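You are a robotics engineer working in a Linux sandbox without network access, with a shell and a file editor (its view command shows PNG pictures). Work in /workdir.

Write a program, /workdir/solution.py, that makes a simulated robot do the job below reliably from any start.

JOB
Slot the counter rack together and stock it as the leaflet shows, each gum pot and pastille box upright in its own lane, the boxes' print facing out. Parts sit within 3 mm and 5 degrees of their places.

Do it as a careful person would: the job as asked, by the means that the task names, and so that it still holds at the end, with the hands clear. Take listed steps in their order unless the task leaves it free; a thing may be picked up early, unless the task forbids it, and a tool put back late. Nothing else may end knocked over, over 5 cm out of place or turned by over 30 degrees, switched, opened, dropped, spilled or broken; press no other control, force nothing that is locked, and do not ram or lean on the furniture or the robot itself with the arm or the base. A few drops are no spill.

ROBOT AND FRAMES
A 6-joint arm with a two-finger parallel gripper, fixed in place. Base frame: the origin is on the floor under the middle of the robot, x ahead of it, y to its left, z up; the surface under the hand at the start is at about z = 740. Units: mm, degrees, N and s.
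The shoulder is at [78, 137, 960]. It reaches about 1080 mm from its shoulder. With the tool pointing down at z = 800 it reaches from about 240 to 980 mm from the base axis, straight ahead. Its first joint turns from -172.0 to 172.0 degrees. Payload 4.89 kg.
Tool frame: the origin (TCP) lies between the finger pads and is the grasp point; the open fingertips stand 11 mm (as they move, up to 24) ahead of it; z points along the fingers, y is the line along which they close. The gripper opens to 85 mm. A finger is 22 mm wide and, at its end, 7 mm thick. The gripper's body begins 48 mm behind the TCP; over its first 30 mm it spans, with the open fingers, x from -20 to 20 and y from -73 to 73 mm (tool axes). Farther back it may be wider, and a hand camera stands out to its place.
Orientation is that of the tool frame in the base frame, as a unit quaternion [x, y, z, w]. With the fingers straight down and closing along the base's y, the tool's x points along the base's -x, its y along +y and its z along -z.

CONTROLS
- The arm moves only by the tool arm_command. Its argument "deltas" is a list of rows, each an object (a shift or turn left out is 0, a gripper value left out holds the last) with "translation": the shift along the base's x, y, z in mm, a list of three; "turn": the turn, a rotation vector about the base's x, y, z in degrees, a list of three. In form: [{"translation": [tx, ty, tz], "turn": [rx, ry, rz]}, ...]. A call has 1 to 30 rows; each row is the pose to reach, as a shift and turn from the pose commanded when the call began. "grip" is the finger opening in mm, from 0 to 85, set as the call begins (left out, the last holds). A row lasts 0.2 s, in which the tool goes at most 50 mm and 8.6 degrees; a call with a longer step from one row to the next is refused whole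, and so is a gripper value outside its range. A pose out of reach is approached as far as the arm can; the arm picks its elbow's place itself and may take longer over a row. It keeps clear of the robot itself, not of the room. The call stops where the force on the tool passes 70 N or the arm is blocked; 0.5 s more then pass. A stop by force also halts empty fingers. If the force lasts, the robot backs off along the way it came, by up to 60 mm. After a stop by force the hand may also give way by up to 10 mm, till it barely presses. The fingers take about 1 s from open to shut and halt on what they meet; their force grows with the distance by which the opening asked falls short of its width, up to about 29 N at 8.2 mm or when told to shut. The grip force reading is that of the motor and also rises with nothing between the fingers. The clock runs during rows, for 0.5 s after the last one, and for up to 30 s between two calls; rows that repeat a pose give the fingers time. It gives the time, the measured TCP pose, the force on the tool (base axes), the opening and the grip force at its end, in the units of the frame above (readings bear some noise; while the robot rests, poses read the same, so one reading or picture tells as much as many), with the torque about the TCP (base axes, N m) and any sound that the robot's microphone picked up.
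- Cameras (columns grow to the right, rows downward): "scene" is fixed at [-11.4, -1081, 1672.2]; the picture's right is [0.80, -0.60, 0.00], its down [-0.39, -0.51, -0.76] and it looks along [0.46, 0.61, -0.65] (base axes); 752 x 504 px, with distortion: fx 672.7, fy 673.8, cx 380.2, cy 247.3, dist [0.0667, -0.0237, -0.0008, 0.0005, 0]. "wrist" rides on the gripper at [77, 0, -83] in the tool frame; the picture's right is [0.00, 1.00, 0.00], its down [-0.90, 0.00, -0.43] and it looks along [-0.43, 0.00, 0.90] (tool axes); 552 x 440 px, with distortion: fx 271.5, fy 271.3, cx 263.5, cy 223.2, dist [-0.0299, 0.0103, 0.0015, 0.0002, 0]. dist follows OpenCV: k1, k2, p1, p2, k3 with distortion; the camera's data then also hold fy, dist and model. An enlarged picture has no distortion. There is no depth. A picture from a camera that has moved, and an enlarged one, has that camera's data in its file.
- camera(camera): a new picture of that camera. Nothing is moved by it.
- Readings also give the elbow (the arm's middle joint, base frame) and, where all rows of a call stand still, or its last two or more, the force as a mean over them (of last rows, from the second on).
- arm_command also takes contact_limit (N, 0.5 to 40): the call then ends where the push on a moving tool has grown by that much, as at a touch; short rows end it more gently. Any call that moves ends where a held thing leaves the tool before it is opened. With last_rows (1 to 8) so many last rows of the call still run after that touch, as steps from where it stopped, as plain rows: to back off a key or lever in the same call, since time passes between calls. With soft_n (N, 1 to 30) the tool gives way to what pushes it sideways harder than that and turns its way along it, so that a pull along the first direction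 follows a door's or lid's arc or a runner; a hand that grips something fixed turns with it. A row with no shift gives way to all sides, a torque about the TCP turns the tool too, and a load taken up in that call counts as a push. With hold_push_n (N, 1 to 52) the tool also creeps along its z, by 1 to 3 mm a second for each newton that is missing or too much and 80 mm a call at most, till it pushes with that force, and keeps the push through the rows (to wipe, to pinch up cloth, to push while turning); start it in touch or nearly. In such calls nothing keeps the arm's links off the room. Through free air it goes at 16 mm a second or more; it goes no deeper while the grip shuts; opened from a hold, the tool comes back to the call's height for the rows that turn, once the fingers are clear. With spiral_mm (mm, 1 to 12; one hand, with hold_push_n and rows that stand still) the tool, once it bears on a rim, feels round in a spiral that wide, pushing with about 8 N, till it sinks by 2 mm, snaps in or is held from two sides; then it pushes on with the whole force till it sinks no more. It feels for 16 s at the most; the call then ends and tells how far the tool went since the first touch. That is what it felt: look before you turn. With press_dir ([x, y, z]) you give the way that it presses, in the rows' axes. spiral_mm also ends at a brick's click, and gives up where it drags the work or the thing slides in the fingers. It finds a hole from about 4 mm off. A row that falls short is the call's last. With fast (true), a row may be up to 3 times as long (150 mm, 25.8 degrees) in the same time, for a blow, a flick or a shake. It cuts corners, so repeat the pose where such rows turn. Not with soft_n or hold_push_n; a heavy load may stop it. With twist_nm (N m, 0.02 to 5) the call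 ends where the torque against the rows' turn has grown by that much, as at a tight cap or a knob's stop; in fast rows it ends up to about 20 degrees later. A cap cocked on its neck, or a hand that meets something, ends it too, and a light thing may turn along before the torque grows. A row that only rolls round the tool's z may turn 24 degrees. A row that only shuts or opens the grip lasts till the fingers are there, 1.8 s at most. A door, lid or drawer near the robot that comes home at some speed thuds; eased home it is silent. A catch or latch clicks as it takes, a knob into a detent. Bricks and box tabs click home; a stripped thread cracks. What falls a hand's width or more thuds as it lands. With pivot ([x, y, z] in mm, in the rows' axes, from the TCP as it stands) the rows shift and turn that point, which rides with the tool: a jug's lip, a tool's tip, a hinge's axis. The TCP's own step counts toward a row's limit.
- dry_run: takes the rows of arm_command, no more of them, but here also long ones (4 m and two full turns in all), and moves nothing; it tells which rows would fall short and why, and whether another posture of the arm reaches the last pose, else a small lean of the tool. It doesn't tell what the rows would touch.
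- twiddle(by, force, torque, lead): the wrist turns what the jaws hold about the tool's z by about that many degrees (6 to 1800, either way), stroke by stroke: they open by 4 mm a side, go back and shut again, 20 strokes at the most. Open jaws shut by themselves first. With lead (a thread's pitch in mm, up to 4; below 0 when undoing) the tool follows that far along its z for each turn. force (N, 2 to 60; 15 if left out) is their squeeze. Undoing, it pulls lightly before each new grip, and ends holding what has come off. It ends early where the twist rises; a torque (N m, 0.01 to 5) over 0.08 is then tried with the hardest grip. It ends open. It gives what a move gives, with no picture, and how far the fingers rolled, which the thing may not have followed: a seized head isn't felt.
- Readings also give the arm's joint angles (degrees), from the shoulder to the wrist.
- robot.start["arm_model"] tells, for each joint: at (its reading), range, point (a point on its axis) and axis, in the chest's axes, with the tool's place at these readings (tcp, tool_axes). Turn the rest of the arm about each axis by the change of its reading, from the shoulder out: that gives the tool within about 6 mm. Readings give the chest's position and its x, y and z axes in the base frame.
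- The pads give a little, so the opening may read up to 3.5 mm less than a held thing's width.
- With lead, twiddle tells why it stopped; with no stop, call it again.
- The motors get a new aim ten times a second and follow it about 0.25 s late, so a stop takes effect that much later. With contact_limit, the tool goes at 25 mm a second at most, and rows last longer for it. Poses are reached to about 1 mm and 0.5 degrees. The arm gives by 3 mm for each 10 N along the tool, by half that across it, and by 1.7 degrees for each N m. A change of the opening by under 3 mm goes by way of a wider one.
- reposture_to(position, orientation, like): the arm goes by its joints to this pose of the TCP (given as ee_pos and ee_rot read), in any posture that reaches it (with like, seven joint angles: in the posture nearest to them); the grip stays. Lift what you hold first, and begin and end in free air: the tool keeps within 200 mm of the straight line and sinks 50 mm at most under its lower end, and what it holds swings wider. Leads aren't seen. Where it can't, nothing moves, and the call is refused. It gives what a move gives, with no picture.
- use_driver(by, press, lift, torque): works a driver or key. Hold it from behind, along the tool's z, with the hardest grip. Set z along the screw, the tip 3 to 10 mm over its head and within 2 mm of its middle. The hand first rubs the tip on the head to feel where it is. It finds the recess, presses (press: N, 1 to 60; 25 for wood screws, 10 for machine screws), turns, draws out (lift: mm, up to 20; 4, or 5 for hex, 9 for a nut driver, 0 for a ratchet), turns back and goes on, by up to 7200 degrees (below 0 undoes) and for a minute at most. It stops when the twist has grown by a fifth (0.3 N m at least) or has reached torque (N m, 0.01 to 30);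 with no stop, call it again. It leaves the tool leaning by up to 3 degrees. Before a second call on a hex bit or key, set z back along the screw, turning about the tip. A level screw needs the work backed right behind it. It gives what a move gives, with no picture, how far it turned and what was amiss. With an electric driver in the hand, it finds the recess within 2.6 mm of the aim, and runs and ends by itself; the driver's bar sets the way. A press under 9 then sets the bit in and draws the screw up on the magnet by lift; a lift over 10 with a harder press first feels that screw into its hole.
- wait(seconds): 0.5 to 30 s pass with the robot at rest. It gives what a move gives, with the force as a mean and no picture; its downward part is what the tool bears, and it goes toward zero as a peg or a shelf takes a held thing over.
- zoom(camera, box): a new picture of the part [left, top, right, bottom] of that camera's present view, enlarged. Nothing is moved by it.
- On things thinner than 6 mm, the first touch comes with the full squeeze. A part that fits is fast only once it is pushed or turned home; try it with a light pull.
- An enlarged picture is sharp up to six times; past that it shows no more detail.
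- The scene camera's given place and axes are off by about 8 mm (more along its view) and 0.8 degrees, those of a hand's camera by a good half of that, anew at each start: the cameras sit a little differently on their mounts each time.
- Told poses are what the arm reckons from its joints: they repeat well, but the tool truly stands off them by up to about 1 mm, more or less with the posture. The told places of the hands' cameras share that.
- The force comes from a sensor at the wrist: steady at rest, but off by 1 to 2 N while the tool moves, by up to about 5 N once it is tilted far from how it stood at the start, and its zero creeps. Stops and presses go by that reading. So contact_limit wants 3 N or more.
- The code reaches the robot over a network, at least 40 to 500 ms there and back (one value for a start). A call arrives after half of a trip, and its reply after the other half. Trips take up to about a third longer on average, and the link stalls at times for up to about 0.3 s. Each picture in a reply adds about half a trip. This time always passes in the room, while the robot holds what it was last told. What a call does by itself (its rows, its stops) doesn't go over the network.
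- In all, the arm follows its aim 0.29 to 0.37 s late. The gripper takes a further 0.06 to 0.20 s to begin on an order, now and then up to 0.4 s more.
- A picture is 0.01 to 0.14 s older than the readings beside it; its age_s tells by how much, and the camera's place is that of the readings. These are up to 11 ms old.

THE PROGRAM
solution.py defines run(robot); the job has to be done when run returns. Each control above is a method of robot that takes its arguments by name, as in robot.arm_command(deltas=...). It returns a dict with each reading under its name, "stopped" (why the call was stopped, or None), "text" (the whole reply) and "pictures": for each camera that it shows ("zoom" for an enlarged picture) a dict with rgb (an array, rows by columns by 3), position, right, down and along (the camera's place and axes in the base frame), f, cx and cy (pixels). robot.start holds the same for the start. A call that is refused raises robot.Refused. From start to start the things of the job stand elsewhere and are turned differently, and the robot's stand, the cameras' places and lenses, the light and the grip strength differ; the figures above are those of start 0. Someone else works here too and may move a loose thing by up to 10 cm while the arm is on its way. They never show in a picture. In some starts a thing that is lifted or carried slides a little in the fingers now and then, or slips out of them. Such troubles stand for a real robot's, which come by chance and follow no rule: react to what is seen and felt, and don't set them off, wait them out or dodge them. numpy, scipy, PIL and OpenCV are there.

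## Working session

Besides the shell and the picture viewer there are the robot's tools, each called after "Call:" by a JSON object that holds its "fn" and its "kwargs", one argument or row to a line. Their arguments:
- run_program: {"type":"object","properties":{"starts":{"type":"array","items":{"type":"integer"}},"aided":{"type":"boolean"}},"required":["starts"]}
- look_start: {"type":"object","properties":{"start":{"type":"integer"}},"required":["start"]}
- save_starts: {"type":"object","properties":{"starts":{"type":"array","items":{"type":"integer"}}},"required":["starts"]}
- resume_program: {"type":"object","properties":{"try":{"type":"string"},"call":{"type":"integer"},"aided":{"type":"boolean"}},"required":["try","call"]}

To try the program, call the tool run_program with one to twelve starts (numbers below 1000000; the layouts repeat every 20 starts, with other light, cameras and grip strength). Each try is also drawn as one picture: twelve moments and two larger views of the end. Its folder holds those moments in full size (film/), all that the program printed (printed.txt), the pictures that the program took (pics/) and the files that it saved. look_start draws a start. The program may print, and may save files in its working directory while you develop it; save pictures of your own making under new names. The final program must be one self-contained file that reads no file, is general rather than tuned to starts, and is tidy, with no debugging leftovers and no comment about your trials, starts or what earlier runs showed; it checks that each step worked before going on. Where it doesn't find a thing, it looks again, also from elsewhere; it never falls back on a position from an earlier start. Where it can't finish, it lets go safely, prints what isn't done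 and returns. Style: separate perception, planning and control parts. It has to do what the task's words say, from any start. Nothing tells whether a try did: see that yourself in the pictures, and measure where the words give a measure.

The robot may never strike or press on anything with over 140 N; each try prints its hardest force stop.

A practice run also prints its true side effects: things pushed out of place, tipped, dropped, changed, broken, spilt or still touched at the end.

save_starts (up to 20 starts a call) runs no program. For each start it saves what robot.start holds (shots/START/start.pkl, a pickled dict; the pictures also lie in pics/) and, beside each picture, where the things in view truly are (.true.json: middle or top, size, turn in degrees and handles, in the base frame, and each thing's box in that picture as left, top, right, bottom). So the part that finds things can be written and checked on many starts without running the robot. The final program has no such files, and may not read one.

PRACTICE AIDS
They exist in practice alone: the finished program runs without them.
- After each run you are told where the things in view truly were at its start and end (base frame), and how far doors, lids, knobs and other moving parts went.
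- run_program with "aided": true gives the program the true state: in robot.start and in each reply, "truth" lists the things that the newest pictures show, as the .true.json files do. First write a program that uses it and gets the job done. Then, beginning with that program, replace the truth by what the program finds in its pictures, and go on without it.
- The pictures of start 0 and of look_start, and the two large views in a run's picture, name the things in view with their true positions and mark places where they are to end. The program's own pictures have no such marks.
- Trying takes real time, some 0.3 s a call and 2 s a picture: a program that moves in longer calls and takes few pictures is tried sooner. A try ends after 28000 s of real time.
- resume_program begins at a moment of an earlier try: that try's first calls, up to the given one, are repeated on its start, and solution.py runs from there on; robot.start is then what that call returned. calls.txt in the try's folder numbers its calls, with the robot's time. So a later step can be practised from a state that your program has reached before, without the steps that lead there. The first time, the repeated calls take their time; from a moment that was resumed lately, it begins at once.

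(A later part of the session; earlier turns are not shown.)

Call:
{"fn": "run_program", "kwargs": {
  "starts": [5],
  "aided": true
}}

```text
start 5: the program ran to its end; ended at 81 s after 40 calls; force stops 0; side effects: cr wall2 is still touched; picture: runs/008_start5/film.png
truly, at the start (base frame, mm): rack base middle [606.0, -167.0, 761.0], turned 156.0 degrees; side panel middle [626.0, 132.0, 795.0], turned 1.0 degrees; lane divider middle [628.0, 56.0, 778.0], turned 1.0 degrees; lane divider middle [627.0, 94.0, 778.0], turned 1.0 degrees; side panel middle [628.0, 18.0, 795.0], turned 1.0 degrees; price rail middle [756.0, -336.0, 762.0], turned -7.0 degrees; price rail middle [751.0, -374.0, 762.0], turned -7.0 degrees; header board middle [746.0, -412.0, 813.0], turned -7.0 degrees; gum pot middle [870.0, -592.0, 775.0], turned 175.0 degrees; gum pot middle [478.0, -449.0, 775.0], turned -61.0 degrees; gum pot middle [849.0, -516.0, 775.0], turned 31.0 degrees; pastille box middle [840.0, -92.0, 780.0], turned 3.0 degrees; pastille box middle [773.0, 198.0, 780.0], turned -17.0 degrees; pastille box middle [861.0, 47.0, 780.0], turned 97.0 degrees; grooved stand middle [627.0, 75.0, 749.0], turned -89.0 degrees
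truly, at the end (base frame, mm): rack base middle [606.0, -167.0, 761.0], turned 156.0 degrees; side panel middle [626.0, 132.0, 795.0], turned 1.0 degrees; lane divider middle [635.0, -184.0, 826.0], turned -115.0 degrees; lane divider middle [627.0, 94.0, 778.0], turned 1.0 degrees; side panel middle [628.0, 18.0, 795.0], turned 1.0 degrees; price rail middle [756.0, -336.0, 762.0], turned -7.0 degrees; price rail middle [751.0, -374.0, 762.0], turned -7.0 degrees; header board middle [746.0, -412.0, 813.0], turned -7.0 degrees; gum pot middle [870.0, -592.0, 775.0], turned 175.0 degrees; gum pot middle [478.0, -449.0, 775.0], turned -61.0 degrees; gum pot middle [849.0, -516.0, 775.0], turned 31.0 degrees; pastille box middle [840.0, -92.0, 780.0], turned 3.0 degrees; pastille box middle [773.0, 198.0, 780.0], turned -17.0 degrees; grooved stand middle [751.0, -374.0, 749.0], turned -97.0 degrees; grooved stand middle [627.0, 75.0, 749.0], turned -89.0 degrees; leaflet middle [1044.0, -59.0, 873.0], turned -96.0 degrees
#40 TROUBLE put the white divider did not go in
#40 the white divider did not go in
```

```bash
cd /workdir && ls src && wc -l src/* && cat runs/008_start5/log.txt | head -150
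```

```text
a_head.py
b_product.py
c_see.py
d_kin.py
d_plan.py
e_arm.py
f_bench.py
g_job.py
z_dev.py
  138 src/a_head.py
  136 src/b_product.py
  332 src/c_see.py
   76 src/d_kin.py
  122 src/d_plan.py
  105 src/e_arm.py
  128 src/f_bench.py
  126 src/g_job.py
   78 src/z_dev.py
 1241 total
    search0 brown base [ 588. -154.  733.] e0.99 c0.96 
    search1 wood panel stand [606.  88. 734.] e0.73 c0.75 
    search2 wood rail stand [ 734. -359.  733.] e0.83 c0.74 
    search3 purple box [832.  57. 738.] e0.97 c0.93 
    search4 red box [745. 208. 737.] e0.83 c0.92 
    search5 orange box [814. -80. 737.] e0.97 c0.99 
    search6 blue pot [ 828. -502.  739.] e0.77 c0.98 
    search7 green pot [ 461. -439.  742.] e0.71 c0.88 
    search8 pink pot [ 848. -576.  739.] e0.85 c0.91 
>> find brown base
#1 arm 6  t 3.9 [606.3, -163.1, 1029.7] F [0.6, 0.1, 0.6] w 85.1 j6 -2.0 
#2 zoom wrist [0, 0, 552, 440]
    search9 brown base [ 606. -161.  742.] e1.00 c0.99 true-est [-2.3  5.2 -2.3] yaw 0.3 tilt 0/0.1
>> calibrate
#3 arm 6  t 6.6 [459.5, -75.4, 980.7] F [1.4, 0.2, 0.7] w 85.1 j6 0.7 
#4 zoom wrist [162, 109, 339, 302]
    search10 brown base [ 605. -161.  742.] e1.00 c0.96 true-est [-3.2  5.1 -2.5] yaw 0.3 tilt 0/0.3
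#5 arm 20  t 13.7 [605.9, -160.9, 999.7] F [0.4, 0.4, 0.2] w 85.1 j6 -119.6 
#6 zoom wrist [131, 27, 410, 267]
    search11 brown base [ 603. -171.  742.] e0.95 c0.97 true-est [-1.4 -4.7 -2.3] yaw 0.3 tilt 0/0.7
#7 arm 18  t 20.5 [606.4, -161.6, 999.7] F [1.1, 0.3, 0.6] w 85.1 j6 0.4 
#8 zoom wrist [152, 19, 346, 283]
    search12 brown base [ 606. -161.  742.] e0.98 c0.99 true-est [-2.2  5.6 -2.3] yaw 0.3 tilt 0/0.3
#9 arm 18  t 26.9 [606.3, -161.5, 999.7] F [0.7, 0.3, -0.4] w 85.1 j6 120.5 
#10 zoom wrist [129, 14, 409, 286]
    search13 brown base [ 613. -169.  742.] e0.93 c0.95 true-est [ 7.4  0.8 -2.2] yaw 0.3 tilt 0/0.2
  = mount_correction (array([-5.91,  4.33,  4.25,  0.34,  0.27, -0.19]), array([ 607.24, -166.94,  739.58]), np.float64(1.93))
#11 arm 19  t 33.8 [833.4, -86.1, 1079.8] F [0.3, 0.4, 0.2] w 85.1 j6 1.6 
#12 zoom wrist [0, 0, 552, 440]
    search16 purple box [861.  48. 740.] e0.79 c0.86 true-est [-0.5  0.   0.3] yaw -0.2 tilt 0/0.0
    search17 red box [773. 198. 739.] e0.99 c0.91 true-est [0.  0.3 0.5] yaw -0.5 tilt 0/0.1
    search18 orange box [840. -91. 740.] e0.98 c0.89 true-est [ 0.2 -0.6  0. ] yaw 0.2 tilt 0/0.1
#13 arm 9  t 37.6 [625.6, 87.0, 1079.6] F [0.7, 0.0, 0.9] w 85.1 j6 -1.9 
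#14 zoom wrist [0, 0, 552, 440]
    search22 wood panel stand [627.  75. 740.] e0.86 c0.74 true-est [-0.4 -0.3  0.2] yaw -0.3 tilt 0/0.2
#15 arm 13  t 42.3 [749.3, -371.2, 1080.1] F [0.4, 0.3, 0.8] w 85.1 j6 1.9 
#16 zoom wrist [0, 0, 552, 440]
    search27 wood rail stand [ 752. -374.  740.] e0.81 c0.72 true-est [-0.7 -0.5  0.5] yaw 0.2 tilt 0/0.1
    search28 blue pot [ 850. -516.  740.] e0.80 c0.89 true-est [-0.7  0.1 -0.3] yaw 30.3 tilt 0/0.1
    search29 green pot [ 479. -449.  740.] e0.60 c0.75 true-est [-1.1  0.  -0.1] yaw 29.2 tilt 0/0.0
    search30 pink pot [ 870. -591.  740.] e0.81 c0.88 true-est [ 0.5 -0.6 -0.3] yaw -5.3 tilt 0/0.0
  = plan_transfer (0.0, np.float64(3.0))
>> take white divider
#17 arm 14 {'grip': 13.0} t 46.6 [632.1, 56.5, 925.9] F [0.0, -0.5, -0.1] w 12.5 j6 -8.9 
#18 zoom wrist [184, 83, 398, 304]
    fit31 wood panel stand [ 0.99  0.17  0.09  0.17 -0.08 -0.02] e0.77 c0.72 true-est [-1.4 -0.5 -0.1] yaw -0.3 tilt 0/0.2
    fit32 white divider [-0.02 -0.04  0.03  0.02  0.    0.02] e0.94 c0.94 true-est [-0.7 -0.3 -0.6] yaw -0.3 tilt 0/0.2
#19 arm 4  t 48.8 [632.1, 56.3, 850.4] F [0.4, -0.3, 0.4] w 12.5 j6 -9.1 
#20 arm 10 {'cont': 6} t 51.6 [632.4, 55.9, 815.3] F [0.2, -0.3, 0.7] w 12.5 j6 -9.1 
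#21 arm 1 {'grip': 0.0} t 53.0 [632.4, 56.0, 815.3] F [0.3, -0.1, 0.7] w 4.9 j6 -9.1 mean force: [0.18, -0.21, 0.61]
#22 zoom wrist [252, 85, 312, 294]
    fit33 white divider [-0.02 -0.18 -0.52 -0.02  0.14 -0.  ] e0.84 c0.86 true-est [-0.2  0.2  0.1] yaw -0.2 tilt 0/0.3
#23 arm 5 {'cont': 12} t 54.9 [632.8, 56.6, 829.4] F [0.3, -0.2, -0.2] w 4.9 j6 -9.1 
>> put white divider brown base
#24 arm 28  t 61.3 [635.4, -183.6, 862.3] F [0.4, 0.2, 0.3] w 4.9 j6 83.1 
#25 zoom wrist [102, 0, 449, 279]
    fit34 white divider [ 0.25 -0.03 -0.3  -0.01  0.05 -0.03] e0.87 c0.88 true-est [ 1.  -0.9 -1.3] yaw -0.4 tilt 0/0.3
    fit35 brown base [-0.27  0.16  0.01 -0.25 -0.15 -0.06] e0.90 c0.95 true-est [ 1.4  0.3 -0.1] yaw 0.0 tilt 0/0.3
#26 arm 1  t 62.5 [635.1, -185.0, 858.2] F [0.9, 0.3, 0.5] w 4.9 j6 83.7 
#27 arm 12 {'cont': 6} t 64.1 [635.5, -184.7, 848.1] F [0.4, 0.4, 0.1] w 4.9 j6 83.8 stopped in row 5: TOUCH
PRINT short 33.95019028951924
#28 arm 4  t 65.7 [635.7, -184.8, 861.8] F [-0.2, -0.4, -0.1] w 4.9 j6 83.8 
#29 zoom wrist [102, 0, 449, 279]
    fit36 white divider [-0.59  0.08  0.05  0.02 -0.11 -0.17] e0.89 c0.86 true-est [ 0.8 -0.3 -0.9] yaw -0.0 tilt 3/0.3
    fit37 brown base [ 0.3   0.3  -0.12 -0.25 -0.07  0.04] e0.92 c0.93 true-est [1.1 0.  0. ] yaw 0.0 tilt 0/0.3
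#30 arm 1  t 66.9 [635.1, -183.9, 858.2] F [0.8, 0.3, 0.9] w 4.9 j6 84.1 
#31 arm 12 {'cont': 6} t 68.7 [635.4, -183.3, 845.2] F [0.5, -0.3, 0.7] w 4.9 j6 84.1 stopped in row 6: TOUCH
PRINT short 31.12668086018482
#32 arm 4  t 70.2 [635.4, -183.5, 862.8] F [0.8, -0.1, 0.1] w 4.9 j6 84.1 
#33 zoom wrist [102, 0, 449, 279]
    fit38 white divider [-0.24  0.06  0.19  0.01 -0.11 -0.07] e0.88 c0.86 true-est [ 0.9 -0.6 -0.3] yaw -0.8 tilt 5/0.3
    fit39 brown base [-0.08 -0.13 -0.11 -0.25 -0.09  0.  ] e0.94 c0.95 true-est [1.2 0.1 0.1] yaw 0.0 tilt 0/0.3
#34 arm 1  t 71.4 [634.8, -183.8, 858.1] F [0.7, -0.1, -0.3] w 4.9 j6 84.1 
#35 arm 12 {'cont': 6} t 73.9 [636.0, -183.4, 832.1] F [0.3, -0.1, 0.4] w 4.9 j6 83.5 stopped in row 9: TOUCH
PRINT short 17.948419877808078
#36 arm 6  t 75.8 [634.8, -183.9, 862.4] F [0.7, 0.5, -0.3] w 4.9 j6 83.5 
#37 zoom wrist [102, 0, 449, 279]
    fit40 white divider [-0.07  0.04  0.17  0.08 -0.13 -0.56] e0.70 c0.81 true-est [ 3.9 -0.8  0.3] yaw -0.8 tilt 17/0.1
    fit41 brown base [ 0.06 -0.01  0.07 -0.26 -0.1  -0.03] e0.95 c0.96 true-est [1.1 0.1 0.1] yaw 0.0 tilt 0/0.3
#38 arm 1  t 77.0 [635.8, -183.1, 857.9] F [0.9, 0.9, 0.6] w 4.9 j6 84.6 
#39 arm 12 {'cont': 6} t 79.4 [635.6, -183.6, 832.3] F [-0.1, 0.2, 1.2] w 5.3 j6 84.4 stopped in row 9: TOUCH
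PRINT short 17.91032007704291
#40 arm 6  t 81.3 [636.0, -183.7, 862.3] F [0.7, 0.0, -0.9] w 5.3 j6 84.5 
PRINT TROUBLE put the white divider did not go in
PRINT the white divider did not go in
cpu 16.00252678
```

```bash
cd /workdir && cat src/a_head.py src/b_product.py src/c_see.py
```

```text
"""Slots the counter rack together and stocks it as its leaflet shows.

Units are mm, degrees and N. Poses are 4 x 4 matrices in the robot's base frame.
The parts of this file: geometry, product, perception, planning, control, job.
"""
from dataclasses import dataclass, field

import cv2
import numpy as np
from scipy.ndimage import gaussian_filter1d
from scipy.optimize import least_squares
from scipy.spatial.transform import Rotation


# ================================================================ geometry

def shift(x=0.0, y=0.0, z=0.0):
    pose = np.eye(4)
    pose[:3, 3] = x, y, z
    return pose


def turn(x=0.0, y=0.0, z=0.0):
    pose = np.eye(4)
    pose[:3, :3] = cv2.Rodrigues(np.radians([x, y, z]))[0]
    return pose


def nudge(six):
    """The pose made of a shift (first three) and a rotation vector (last three)."""
    pose = turn(*six[3:])
    pose[:3, 3] = six[:3]
    return pose


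def as_six(pose):
    return np.r_[pose[:3, 3], Rotation.from_matrix(pose[:3, :3]).as_rotvec(degrees=True)]


def inverse(pose):
    result = np.eye(4)
    result[:3, :3] = pose[:3, :3].T
    result[:3, 3] = -pose[:3, :3].T @ pose[:3, 3]
    return result


def apply(pose, points):
    return np.asarray(points, float) @ pose[:3, :3].T + pose[:3, 3]


def unit(vectors):
    return vectors / (np.linalg.norm(vectors, axis=-1, keepdims=True) + 1e-12)


def wrap(angle):
    return (angle + 180.0) % 360.0 - 180.0


def yaw_of(pose):
    return np.degrees(np.arctan2(pose[1, 0], pose[0, 0]))


def tilt_of(pose):
    return np.degrees(np.arccos(np.clip(pose[2, 2], -1, 1)))


def levelled(pose):
    return shift(*pose[:3, 3]) @ turn(z=yaw_of(pose))


def gap_between(a, b):
    """Distance and angle between two poses."""
    six = as_six(inverse(a) @ b)
    return np.linalg.norm(six[:3]), np.linalg.norm(six[3:])


def triangulate(outline):
    """Index triples that tile a counter-clockwise polygon."""
    def side(a, b, c):
        return (b[0] - a[0]) * (c[1] - a[1]) - (b[1] - a[1]) * (c[0] - a[0])

    left, triangles = list(range(len(outline))), []
    while len(left) > 2:
        for k in range(len(left)):
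            ear = left[k - 2], left[k - 1], left[k]
            a, b, c = (outline[i] for i in ear)
            if side(a, b, c) > -1e-9 and not any(
                    min(side(a, b, outline[i]), side(b, c, outline[i]), side(c, a, outline[i])) > -1e-9
                    for i in left if i not in ear):
                break
        triangles.append(ear)
        left.remove(ear[1])
    return triangles


class Shape:
    """A solid as triangles, and as points along its edges with the two faces that meet there."""

    def __init__(self, triangles, edges, spacing=3.0):
        self.triangles = np.array(triangles, float)
        self.vertices = np.unique(self.triangles.reshape(-1, 3), axis=0)
        self.low, self.high = self.vertices.min(0), self.vertices.max(0)
        self.middle = (self.low + self.high) / 2
        samples = []
        for a, b, first, second in edges:
            a, b = np.array(a, float), np.array(b, float)
            count = int(np.linalg.norm(b - a) / spacing) + 1
            samples += [(a + (b - a) * (k + 1) / (count + 1), unit(b - a), first, second) for k in range(count)]
        self.points, self.tangents, self.first, self.second = np.array(samples, float).transpose(1, 0, 2)


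def prism(outline, axis, low, high):
    """Triangles and convex edges of a counter-clockwise outline drawn out along one axis."""
    def point(flat, level):
        return np.insert(np.array(flat, float), axis, level)

    outline = np.array(outline, float)
    steps = unit(np.roll(outline, -1, 0) - outline)
    normals = steps[:, ::-1] * [1, -1]
    triangles = [[point(outline[i], level) for i in tile] for tile in triangulate(outline) for level in (low, high)]
    edges = []
    for k, (a, b) in enumerate(zip(outline, np.roll(outline, -1, 0))):
        triangles += [[point(a, low), point(b, low), point(b, high)], [point(a, low), point(b, high), point(a, high)]]
        for level, sign in ((low, -1), (high, 1)):
            edges.append((point(a, level), point(b, level), point(normals[k], 0), point((0, 0), sign)))
        if normals[k - 1] @ steps[k] < 0:
            edges.append((point(a, low), point(a, high), point(normals[k - 1], 0), point(normals[k], 0)))
    return triangles, edges


def block(xs, ys, zs):
    return prism([(xs[0], ys[0]), (xs[1], ys[0]), (xs[1], ys[1]), (xs[0], ys[1])], 2, *zs)


def joined(*solids):
    return [t for solid in solids for t in solid[0]], [e for solid in solids for e in solid[1]]


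# ================================================================ product
# The rack's frame lies under the middle of its base: x to the customer's right, y to the back.
# A plate's frame lies in the middle of its lower edge: x along it, z up.

TABLE_Z = 740.0
SLOT_XS = (-97.5, -32.5, 32.5, 97.5)
SLOT_FLOOR, LOW_TIER, HIGH_TIER, STEP_Y = 8.0, 18.0, 43.0, -5.0
FRONT_NOTCH, MIDDLE_NOTCH, BACK_NOTCH = -53.0, 3.0, 53.0
GROOVE_PITCH, GROOVE_FLOOR, STAND_HEIGHT = 38.0, 8.0, 18.0


def notch(x, mouth, end):
    """Outline of a chamfered notch, in counter-clockwise order of the plate's outline."""
    s = np.sign(mouth - end)
    half = [(4.9 * s, mouth), (2.9 * s, mouth - 3 * s), (2.9 * s, end)]
    return [(x + dx, z) for dx, z in half] + [(x - dx, z) for dx, z in reversed(half)]


def upright_shape(front, middle, back):
    rise = [(42.5, back), (12.5, middle)] if back > middle else []
    outline = [(-65, 2), (-63, 0), (63, 0), (65, 2), (65, back), *notch(BACK_NOTCH, back, 48), *rise,
               *notch(MIDDLE_NOTCH, middle, 48), (-11.5, middle), (-39.5, front),
               *notch(FRONT_NOTCH, front, 23), (-65, front)]
    return Shape(*prism(outline, 1, -2.5, 2.5), spacing=2.0)


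def crosspiece_shape(height, corner):
    outline = [(-112, 0), *(p for x in SLOT_XS for p in notch(x, 0, 13.5)), (112, 0), (112, height - corner),
               (112 - corner, height), (corner - 112, height), (-112, height - corner)]
    return Shape(*prism(outline, 1, -2.5, 2.5), spacing=2.0)


def base_shape():
    up, triangles, edges = (0, 0, 1), [], []
    walls = [-118] + [x + s * 3.9 for x in SLOT_XS for s in (-1, 1)] + [118]
    for side, top in ((-1, LOW_TIER), (1, HIGH_TIER)):
        rim, end = side * 74, side * 65.6
        triangles += block((-118, 118), sorted((end, rim)), (0, top))[0]
        edges.append(((-118, rim, top), (118, rim, top), up, (0, side, 0)))
        for xs in zip(walls[::2], walls[1::2]):
            triangles += block(xs, sorted((STEP_Y, end)), (0, top))[0]
            if side > 0:
                edges.append(((xs[0], STEP_Y, top), (xs[1], STEP_Y, top), up, (0, -1, 0)))
        for s in (-1, 1):
            edges.append(((s * 118, rim, top), (s * 118, STEP_Y, top), up, (s, 0, 0)))
            edges += [((x + s * 2.85, end, top - 1), (x + s * 2.85, STEP_Y, top - 1), up, (-s, 0, 0))
                      for x in SLOT_XS]
        edges += [((x - 2.85, end, top), (x + 2.85, end, top), up, (0, -side, 0)) for x in SLOT_XS]
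    return Shape(triangles, edges)


def pot_shape():
    angles = np.radians(np.arange(0, 360, 15))
    circle = np.c_[np.cos(angles), np.sin(angles)]
    return Shape(*joined(prism(20.1 * circle, 2, 1, 48), prism(18.1 * circle, 2, 53, 69.5)))


def stand_shape(length, width):
    return Shape(*block((-length / 2, length / 2), (-width / 2, width / 2), (0, STAND_HEIGHT)))


SHAPES = {
    "base": base_shape(),
    "divider": upright_shape(36, 61, 61),
    "side panel": upright_shape(44, 74, 94),
    "rail": crosspiece_shape(28, 3),
    "header": crosspiece_shape(130, 12),
    "box": Shape(*block((-23, 23), (-16, 16), (0, 80))),
    "pot": pot_shape(),
    "panel stand": stand_shape(100, 158),
    "rail stand": stand_shape(150, 120),
}


@dataclass(eq=False)
class Thing:
    """A thing on the table, in a holder (a stand, the rack) or in the hand."""
    kind: str
    colour: str
    local: np.ndarray = field(default_factory=shift)
    holder: object = None
    load: list = field(default_factory=list)

    @property
    def name(self):
        return f"{self.colour} {self.kind}"

    @property
    def shape(self):
        return SHAPES[self.kind]

    @property
    def pose(self):
        return self.holder.pose @ self.local if self.holder else self.local

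    @pose.setter
    def pose(self, pose):
        self.local = inverse(self.holder.pose) @ pose if self.holder else pose

    @property
    def centre(self):
        return apply(self.pose, self.shape.middle)

    def hand_to(self, holder, local=None):
        pose = self.pose if local is None else holder.pose @ local
        if self.holder:
            self.holder.load.remove(self)
        if holder:
            holder.load.append(self)
        self.holder = holder
        self.pose = pose

    def members(self):
        """The thing and what it holds, each with its pose in the thing's frame."""
        return [(self, np.eye(4))] + [(part, part.local) for part in self.load]


def fingertip(opening):
    """How far the fingertips stand ahead of the TCP."""
    return np.sqrt(57.15 ** 2 - (opening / 2 - 5.3) ** 2) - 32.7


def finger_blocks(opening):
    """The fingers and their links as (xs, ys, zs) blocks in the tool frame."""
    tip, inner = fingertip(opening), opening / 2
    outer = 62 + inner / 4
    one_side = [(11, inner, inner + 7, tip - 38, tip), (7.5, inner, inner + 13.5, tip - 38, tip - 6),
                (14, inner, inner + 30, tip - 48, tip - 37), (14, inner, (inner + 32 + outer) / 2, -43, tip - 48),
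                (20, inner / 2, inner + 16, -60, tip - 58), (14, 0, outer, -85, -43), (20, 0, 42, -95, -48)]
    return [((-x, x), sorted((s * y0, s * y1)), (z0, z1)) for x, y0, y1, z0, z1 in one_side for s in (-1, 1)]


HOUSING_BLOCKS = [((-38, 38), (-40, 40), (-190, -92)), ((38, 100), (-14, 14), (-125, -78)),
                  ((-55, -30), (-14, 14), (-120, -80)), ((-45, 45), (-45, 45), (-300, -190))]


# ================================================================ perception

HUES = {"brown": (15, 5.5), "orange": (23.5, 5), "wood": (32, 6), "yellow": (45, 9), "green": (116, 25),
        "teal": (181, 20), "blue": (221, 14), "purple": (267, 20), "pink": (332, 13), "red": (358, 9)}


def likeness(rgb, colour):
    """How well white-balanced pixels (the table is 1, 1, 1) match a colour, from 0 to 1."""
    hue, saturation, value = cv2.split(cv2.cvtColor(np.float32(rgb), cv2.COLOR_RGB2HSV))
    if colour == "white":
        return np.clip((0.32 - saturation) / 0.12, 0, 1) * np.clip((value - 0.6) / 0.5, 0, 1)
    middle, width = HUES[colour]
    return (np.exp(-np.square(np.square(wrap(hue - middle) / width))) * np.clip((saturation - 0.25) / 0.15, 0, 1)
            * np.clip((value - 0.12) / 0.1, 0, 1))


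def camera_pose(picture):
    pose = shift(*picture["position"])
    pose[:3, :3] = Rotation.from_matrix(np.c_[picture["right"], picture["down"], picture["along"]]).as_matrix()
    return pose


def table_colour(picture):
    pixels = picture["rgb"].reshape(-1, 3).astype(np.float32)
    pixels = pixels[(pixels.max(1) > 70) & (pixels.max(1) < 250)]
    saturation = 1 - pixels.min(1) / pixels.max(1)
    return np.median(pixels[saturation < max(0.25, np.percentile(saturation, 40))], axis=0)


class View:
    """A white-balanced picture without distortion, and the camera that took it."""

    def __init__(self, picture, white, correction, hand=()):
        self.f, self.middle = picture["f"], np.array([picture["cx"], picture["cy"]])
        rgb = np.ascontiguousarray(picture["rgb"])
        if "dist" in picture:
            lens = np.array([[self.f, 0, picture["cx"]], [0, self.f, picture["cy"]], [0, 0, 1]])
            rgb = cv2.undistort(rgb, lens, np.array(picture["dist"], float))
        self.rgb = np.float32(rgb / white)
        self.size = np.array(rgb.shape[1::-1])
        self.told = camera_pose(picture)
        self.pose = self.told @ correction
        self.hand = np.reshape(hand, (-1, 3, 3))
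        self.masks = {}

    @property
    def eye(self):
        return self.pose[:3, 3]

    def mask(self, colour):
        if colour not in self.masks:
            self.masks[colour] = likeness(cv2.GaussianBlur(self.rgb, (0, 0), 0.8), colour)
        return self.masks[colour]

    def project(self, points):
        local = apply(inverse(self.pose), points)
        return local[..., :2] / np.maximum(local[..., 2:], 1.0) * self.f + self.middle

    def on_level(self, pixel, z):
        ray = self.pose[:3, :3] @ np.r_[(pixel - self.middle) / self.f, 1]
        return self.eye + ray * (z - self.eye[2]) / min(ray[2], -1e-3)

    def scale(self, point):
        """Pixels per mm at a point."""
        return self.f / max(apply(inverse(self.pose), point)[2], 30.0)

    def shows(self, points, triangles=()):
        """Which points lie in the picture and are hidden neither by the triangles nor by the hand."""
        pixels = self.project(points)
        shown = np.all((pixels > 4) & (pixels < self.size - 5), axis=1)
        corners = np.concatenate([np.reshape(triangles, (-1, 3, 3)), self.hand]) - self.eye
        corners = corners[np.abs(np.linalg.det(corners)) > 1.0]
        if len(corners) and shown.any():
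            weights = np.linalg.inv(corners.transpose(0, 2, 1)) @ (points[shown] - self.eye).T
            shown[shown] = ~((weights.min(1) >= 0) & (weights.sum(1) > 1.006)).any(0)
        return shown

    def paint(self, canvas, triangles, value, corner=(0, 0)):
        for triangle in np.int32(np.clip(self.project(triangles) - corner, -4000, 4000) * 8):
            cv2.fillConvexPoly(canvas, triangle, value, shift=3)
        return canvas

    def blank(self):
        return np.zeros(self.size[::-1], np.uint8)


def triangles_of(things):
    return np.concatenate([np.empty((0, 3, 3))] + [apply(t.pose, t.shape.triangles) for t in things])


class Edges:
    """The edges of a thing that a view should show, and the search for them across their direction."""

    STEP = 0.5

    def __init__(self, view, members, pose, others):
        self.view = view
        hiding = np.concatenate([triangles_of(others)] + [apply(pose @ at, t.shape.triangles) for t, at in members])
        eye, up = apply(inverse(pose), view.eye), pose[2, :3]
        rows, colours = [], []
        for thing, at in members:
            shape = thing.shape
            points = apply(at, shape.points)
            tangents, first, second = (v @ at[:3, :3].T for v in (shape.tangents, shape.first, shape.second))
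            sight = unit(eye - points)
            facing = np.array([(first * sight).sum(1), (second * sight).sum(1)])
            crease = facing.min(0) > 0
            swap = np.where(crease, second @ up > first @ up, facing[1] > facing[0])[:, None]
            face, beyond = np.where(swap, second, first), np.where(swap, first, second)
            usable = ((face * sight).sum(1) > 0.1) & (~crease | ((face - beyond) @ up > 0.4))
            if thing.colour == "white":
                usable &= face @ up > 0.5
            outward = beyond - (face * beyond).sum(1, keepdims=True) * face
            rows.append(np.stack([points, tangents, unit(outward)], 1)[usable])
            colours += [thing.colour] * usable.sum()
        rows = np.concatenate(rows)
        shown = view.shows(apply(pose, rows[:, 0]), hiding)
        self.points, self.tangents, self.outward = rows[shown].transpose(1, 0, 2)
        self.colours = np.array(colours)[shown]

    def scan(self, pose, frame, reach):
        """Edge strength by offset in pixels, and how each offset changes as the thing moves in a frame."""
        view, points = self.view, apply(pose, self.points)
        pixels = view.project(points)
        along = unit(view.project(apply(pose, self.points + 0.1 * self.tangents)) - pixels)
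        across = along[:, ::-1] * [1, -1]
        across *= np.sign(((view.project(apply(pose, self.points + 0.1 * self.outward)) - pixels) * across)
                          .sum(1, keepdims=True))
        offsets = np.arange(-int(reach) - 4, int(reach) + 4.1, self.STEP)
        spots = np.float32(pixels[:, None] + offsets[:, None] * across[:, None])
        lines = np.mean([cv2.remap(view.rgb, spots + np.float32(k * along[:, None]), None, cv2.INTER_LINEAR,
                                   borderMode=cv2.BORDER_REPLICATE) for k in (-1.5, -0.5, 0.5, 1.5)], axis=0)
        smooth = gaussian_filter1d(lines, 1.6, axis=1)
        change = gaussian_filter1d(lines, 1.6, axis=1, order=1) / self.STEP
        alike = np.zeros(lines.shape[:2])
        for colour in set(self.colours):
            alike[self.colours == colour] = likeness(smooth[self.colours == colour], colour)
        darker = change.sum(2) < 0
        gate = np.minimum(2 * np.roll(alike, 4, 1), 1) * np.where(darker, 1, np.clip(2 - 2.5 * np.roll(alike, -4, 1), 0, 1))
        gate[:, :4] = gate[:, -4:] = 0

        local = apply(inverse(view.pose), points)
        pull = np.c_[across, -(across * local[:, :2]).sum(1) / local[:, 2]] * (view.f / local[:, 2:])
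        pull = pull @ view.pose[:3, :3].T @ frame[:3, :3]
        slopes = np.c_[pull, np.radians(np.cross(apply(inverse(frame), points), pull))]
        return offsets, np.linalg.norm(change, axis=2), gate, slopes

    def sweep(self, pose, frame, spread, scale):
        """The best move on a grid over the three least certain directions."""
        leverage = np.abs(self.scan(pose, frame, 1)[3]).max(0) * spread * 2
        axes = np.argsort(-leverage)[:3]
        offsets, contrast, gate, slopes = self.scan(pose, frame, min(np.linalg.norm(leverage[axes]), 70))
        counts = np.clip(np.ceil(leverage[axes] / 1.2), 1, 10)
        blur = np.max(leverage[axes] / counts) * 0.6 / self.STEP
        strength = gaussian_filter1d(np.tanh(contrast / 0.08) * gate, blur, axis=1)
        strength[:, [0, -1]] = 0
        grid = np.stack(np.meshgrid(*[np.arange(-n, n + 1) / n for n in counts]), -1).reshape(-1, 3)
        moves = grid * spread[axes] * 2
        index = np.float32(moves) @ np.float32(slopes[:, axes].T / self.STEP) + len(offsets) / 2
        score = strength[np.arange(len(slopes)), np.clip(index, 0, len(offsets) - 1).astype(np.int16)].mean(1)
        best = np.zeros(6)
        best[axes] = moves[np.argmax(score * (1 - 0.004 * np.square(grid).sum(1)))]
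        return best

    def nearest(self, pose, frame, reach):
        """For each edge point the offset of the likeliest edge, whether there is one, and the slopes."""
        offsets, contrast, gate, slopes = self.scan(pose, frame, reach)
        before, after = np.roll(contrast, 1, 1), np.roll(contrast, -1, 1)
        merit = ((contrast >= before) & (contrast > after) & (contrast * gate > 0.012) & (np.abs(offsets) <= reach)) \
            * np.sqrt(contrast) * gate * np.exp(-np.square(offsets / reach))
        at = np.arange(len(merit)), merit.argmax(1)
        bend = np.minimum(before[at] - 2 * contrast[at] + after[at], -1e-6)
        exact = offsets[at[1]] + self.STEP * np.clip((before[at] - after[at]) / bend / 2, -1, 1)
        return exact, (merit[at] > 0) * np.tanh(contrast[at] / 0.04), slopes


@dataclass
class Fit:
    pose: np.ndarray
    edges: float = 0.0
    cover: float = 0.0

    @property
    def score(self):
        return self.edges * self.cover

    @property
    def good(self):
        return self.edges > 0.5 and self.cover > 0.5


def fit(view, thing, pose, spread, others=(), frame=None, alone=False):
    """Fits a thing's edges to a view. The spread is the doubt in shift and turn, in the frame's axes."""
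    members = thing.members()[:1] if alone else thing.members()
    spread = np.array(spread, float)
    frame = pose if frame is None else frame
    scale = view.scale(apply(pose, thing.shape.middle))

    def moved(six):
        return frame @ nudge(six) @ inverse(frame) @ pose

    def carried(six):
        return frame @ shift(*six[:3])

    move = np.zeros(6)
    for share in (1.0, 0.3):
        edges = Edges(view, members, moved(move), others)
        if len(edges.points) < 12:
            return Fit(pose)
        move += edges.sweep(moved(move), carried(move), spread * share, scale)
    grain = max(1.0, 0.35 * scale)
    for reach in np.array([4, 3, 2.5, 2, 2, 2]) * grain:
        offsets, found, slopes = edges.nearest(moved(move), carried(move), reach)
        weights = found / (1 + np.square(3 * offsets / reach)) / (0.7 * grain) ** 2
        move += np.linalg.solve(slopes.T * weights @ slopes + np.diag(spread ** -2),
                                slopes.T @ (weights * offsets) - move / spread ** 2)
    matched = np.mean((found > 0) & (np.abs(offsets) < 1.3 * grain))
    return Fit(moved(move), matched, colour_cover(view, members, moved(move), others))


def colour_cover(view, members, pose, others):
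    """The share of the visible surface that has the right colour."""
    placed = [apply(pose @ at, thing.shape.triangles) for thing, at in members]
    hiding = np.concatenate([triangles_of(others)] + placed)
    random, values = np.random.default_rng(0), [[0.0]]
    for (thing, _), triangles in zip(members, placed):
        normals = np.cross(triangles[:, 1] - triangles[:, 0], triangles[:, 2] - triangles[:, 0])
        areas = np.abs((normals * unit(triangles[:, 0] - view.eye)).sum(1))
        chosen = triangles[random.choice(len(areas), 400, p=areas / areas.sum())]
        points = (chosen * random.dirichlet([1, 1, 1], 400)[:, :, None]).sum(1)
        columns, rows = np.int32(view.project(points[view.shows(points, hiding)]) + 0.5).T
        values.append(np.minimum(2 * view.mask(thing.colour)[rows, columns], 1))
    return np.concatenate(values).mean()


def outline_matches(view, thing, rests, key):
    """Poses, best first, at which a thing's outline matches a patch of the key colour."""
    members = thing.members()
    corners = np.concatenate([apply(at, t.shape.vertices) for t, at in members])
    radius = np.linalg.norm(np.ptp(corners, axis=0)) / 2
    unseen = view.paint(view.blank(), view.hand, 1) > 0
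    patches = np.uint8((view.mask(key) > 0.5) & ~unseen)
    level = apply(rests[0], corners)[:, 2].mean()
    bridge = 2 * int(0.2 * radius * view.scale(view.on_level(view.size / 2, level))) + 1
    count, labels = cv2.connectedComponents(cv2.dilate(cv2.medianBlur(patches, 3), np.ones((bridge, bridge))))
    seeds = []
    for label in range(1, count):
        pixels = np.argwhere((labels == label) & (patches > 0))[:, ::-1]
        seed = view.on_level(pixels.mean(0), level)
        share = len(pixels) / (radius * view.scale(seed)) ** 2
        if share > 0.04 and np.hypot(*seed[:2]) < 1400:
            seeds.append((share, seed))

    matches = []
    for _, seed in sorted(seeds, key=lambda s: -s[0])[:5]:
        half = int(min(1.5 * radius * view.scale(seed), 450)) + 4
        shrink = max(1, half // 45)
        half -= half % shrink
        pixel = np.int32(view.project(seed))

        def small(image):
            return cv2.resize(np.float32(image), None, fx=1 / shrink, fy=1 / shrink, interpolation=cv2.INTER_AREA)

        window = np.float32([[1, 0, 2 * half - pixel[0]], [0, 1, 2 * half - pixel[1]]])
        masks = {t.colour: small(cv2.warpAffine(np.where(unseen, 0.3, view.mask(t.colour)), window,
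                                                (4 * half, 4 * half), borderValue=0.3))
                 for t, _ in members if t.colour != "white" or key == "white"}
        for rest in rests:
            pose = shift(*(seed - apply(rest, corners).mean(0))[:2]) @ rest
            canvas = np.zeros((2 * half, 2 * half), np.uint8)
            order = [members[0]] + sorted(members[1:], key=lambda m: -np.linalg.norm((pose @ m[1])[:3, 3] - view.eye))
            for part, at in order:
                number = list(masks).index(part.colour) + 1 if part.colour in masks else 0
                view.paint(canvas, apply(pose @ at, part.shape.triangles), number, pixel - half)
            scores = 0
            for number, mask in enumerate(masks.values(), 1):
                inside = small(canvas == number)
                band = cv2.dilate(inside, np.ones((9, 9))) - inside
                template = inside / (inside.sum() + 1) - band / (band.sum() + 1)
                scores = scores + cv2.matchTemplate(mask, template, cv2.TM_CCORR) / len(masks)
            _, score, _, spot = cv2.minMaxLoc(scores)
            found = view.on_level(view.project(seed) + np.array(spot) * shrink - half, level)
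            matches.append((score, shift(*(found - seed)) @ pose))
    return sorted(matches, key=lambda m: -m[0])


def standing_poses(kind):
    turns = {"pot": [0], "box": range(0, 180, 12)}.get(kind, range(0, 360, 10))
    return [shift(z=TABLE_Z) @ turn(z=yaw) for yaw in turns]


def search(view, thing, rests, others=(), doubt=1.0):
    """Finds a thing anywhere in a view, resting on the table in one of the given ways."""
    key = thing.load[-1].colour if thing.colour == "wood" and thing.load else thing.colour
    matches = outline_matches(view, thing, rests, key)
    tried, best, best_score = [], Fit(thing.pose), 0.0
    for score, pose in matches:
        if score < max(0.35, 0.7 * matches[0][0]) or len(tried) == 4:
            break
        if any(np.all(np.less(gap_between(pose, other), (25, 15))) for other in tried):
            continue
        tried.append(pose)
        frame = shift(*apply(pose, thing.shape.middle)) @ turn(z=yaw_of(pose))
        found = fit(view, thing, pose, (3, 3, 0.5 * doubt, 0.1 * doubt, 0.1 * doubt, 4), others, frame)
        if found.score * score > best_score:
            best, best_score = found, found.score * score
    return best


def mount_correction(sightings):
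    """Where the hand camera sits off its told place, from (view, seen pose) pairs of the rack's base.

    Gives the correction, the pose of the base and the largest disagreement in standard deviations.
    """
    marks = np.array([(x, y, z) for x in (-100, 0, 100)
                      for y, z in ((-65, LOW_TIER), (-15, LOW_TIER), (5, HIGH_TIER), (65, HIGH_TIER))])
    pixels = [view.project(apply(pose, marks)) for view, pose in sightings]
    jitter = np.array([0.25, 0.25, 0.25, 0.05, 0.05, 0.05])
    guess = levelled(sightings[0][1])

    def residuals(x):
        base = guess @ nudge(x[6:12])
        result = [x[:3] / 5, x[3:6] / 0.5, [base[2, 3] - TABLE_Z], x[9:11] / 0.1, x[12:]]
        for (view, _), seen, error in zip(sightings, pixels, x[12:].reshape(-1, 6)):
            local = apply(inverse(view.told @ nudge(x[:6]) @ nudge(error * jitter)) @ base, marks)
            result.append((local[:, :2] / local[:, 2:] * view.f + view.middle - seen).ravel() / 0.2)
        return np.concatenate(result)

    x = least_squares(residuals, np.zeros(12 + 6 * len(sightings))).x
    return nudge(x[:6]), levelled(guess @ nudge(x[6:12])), np.abs(x[12:]).max()
```

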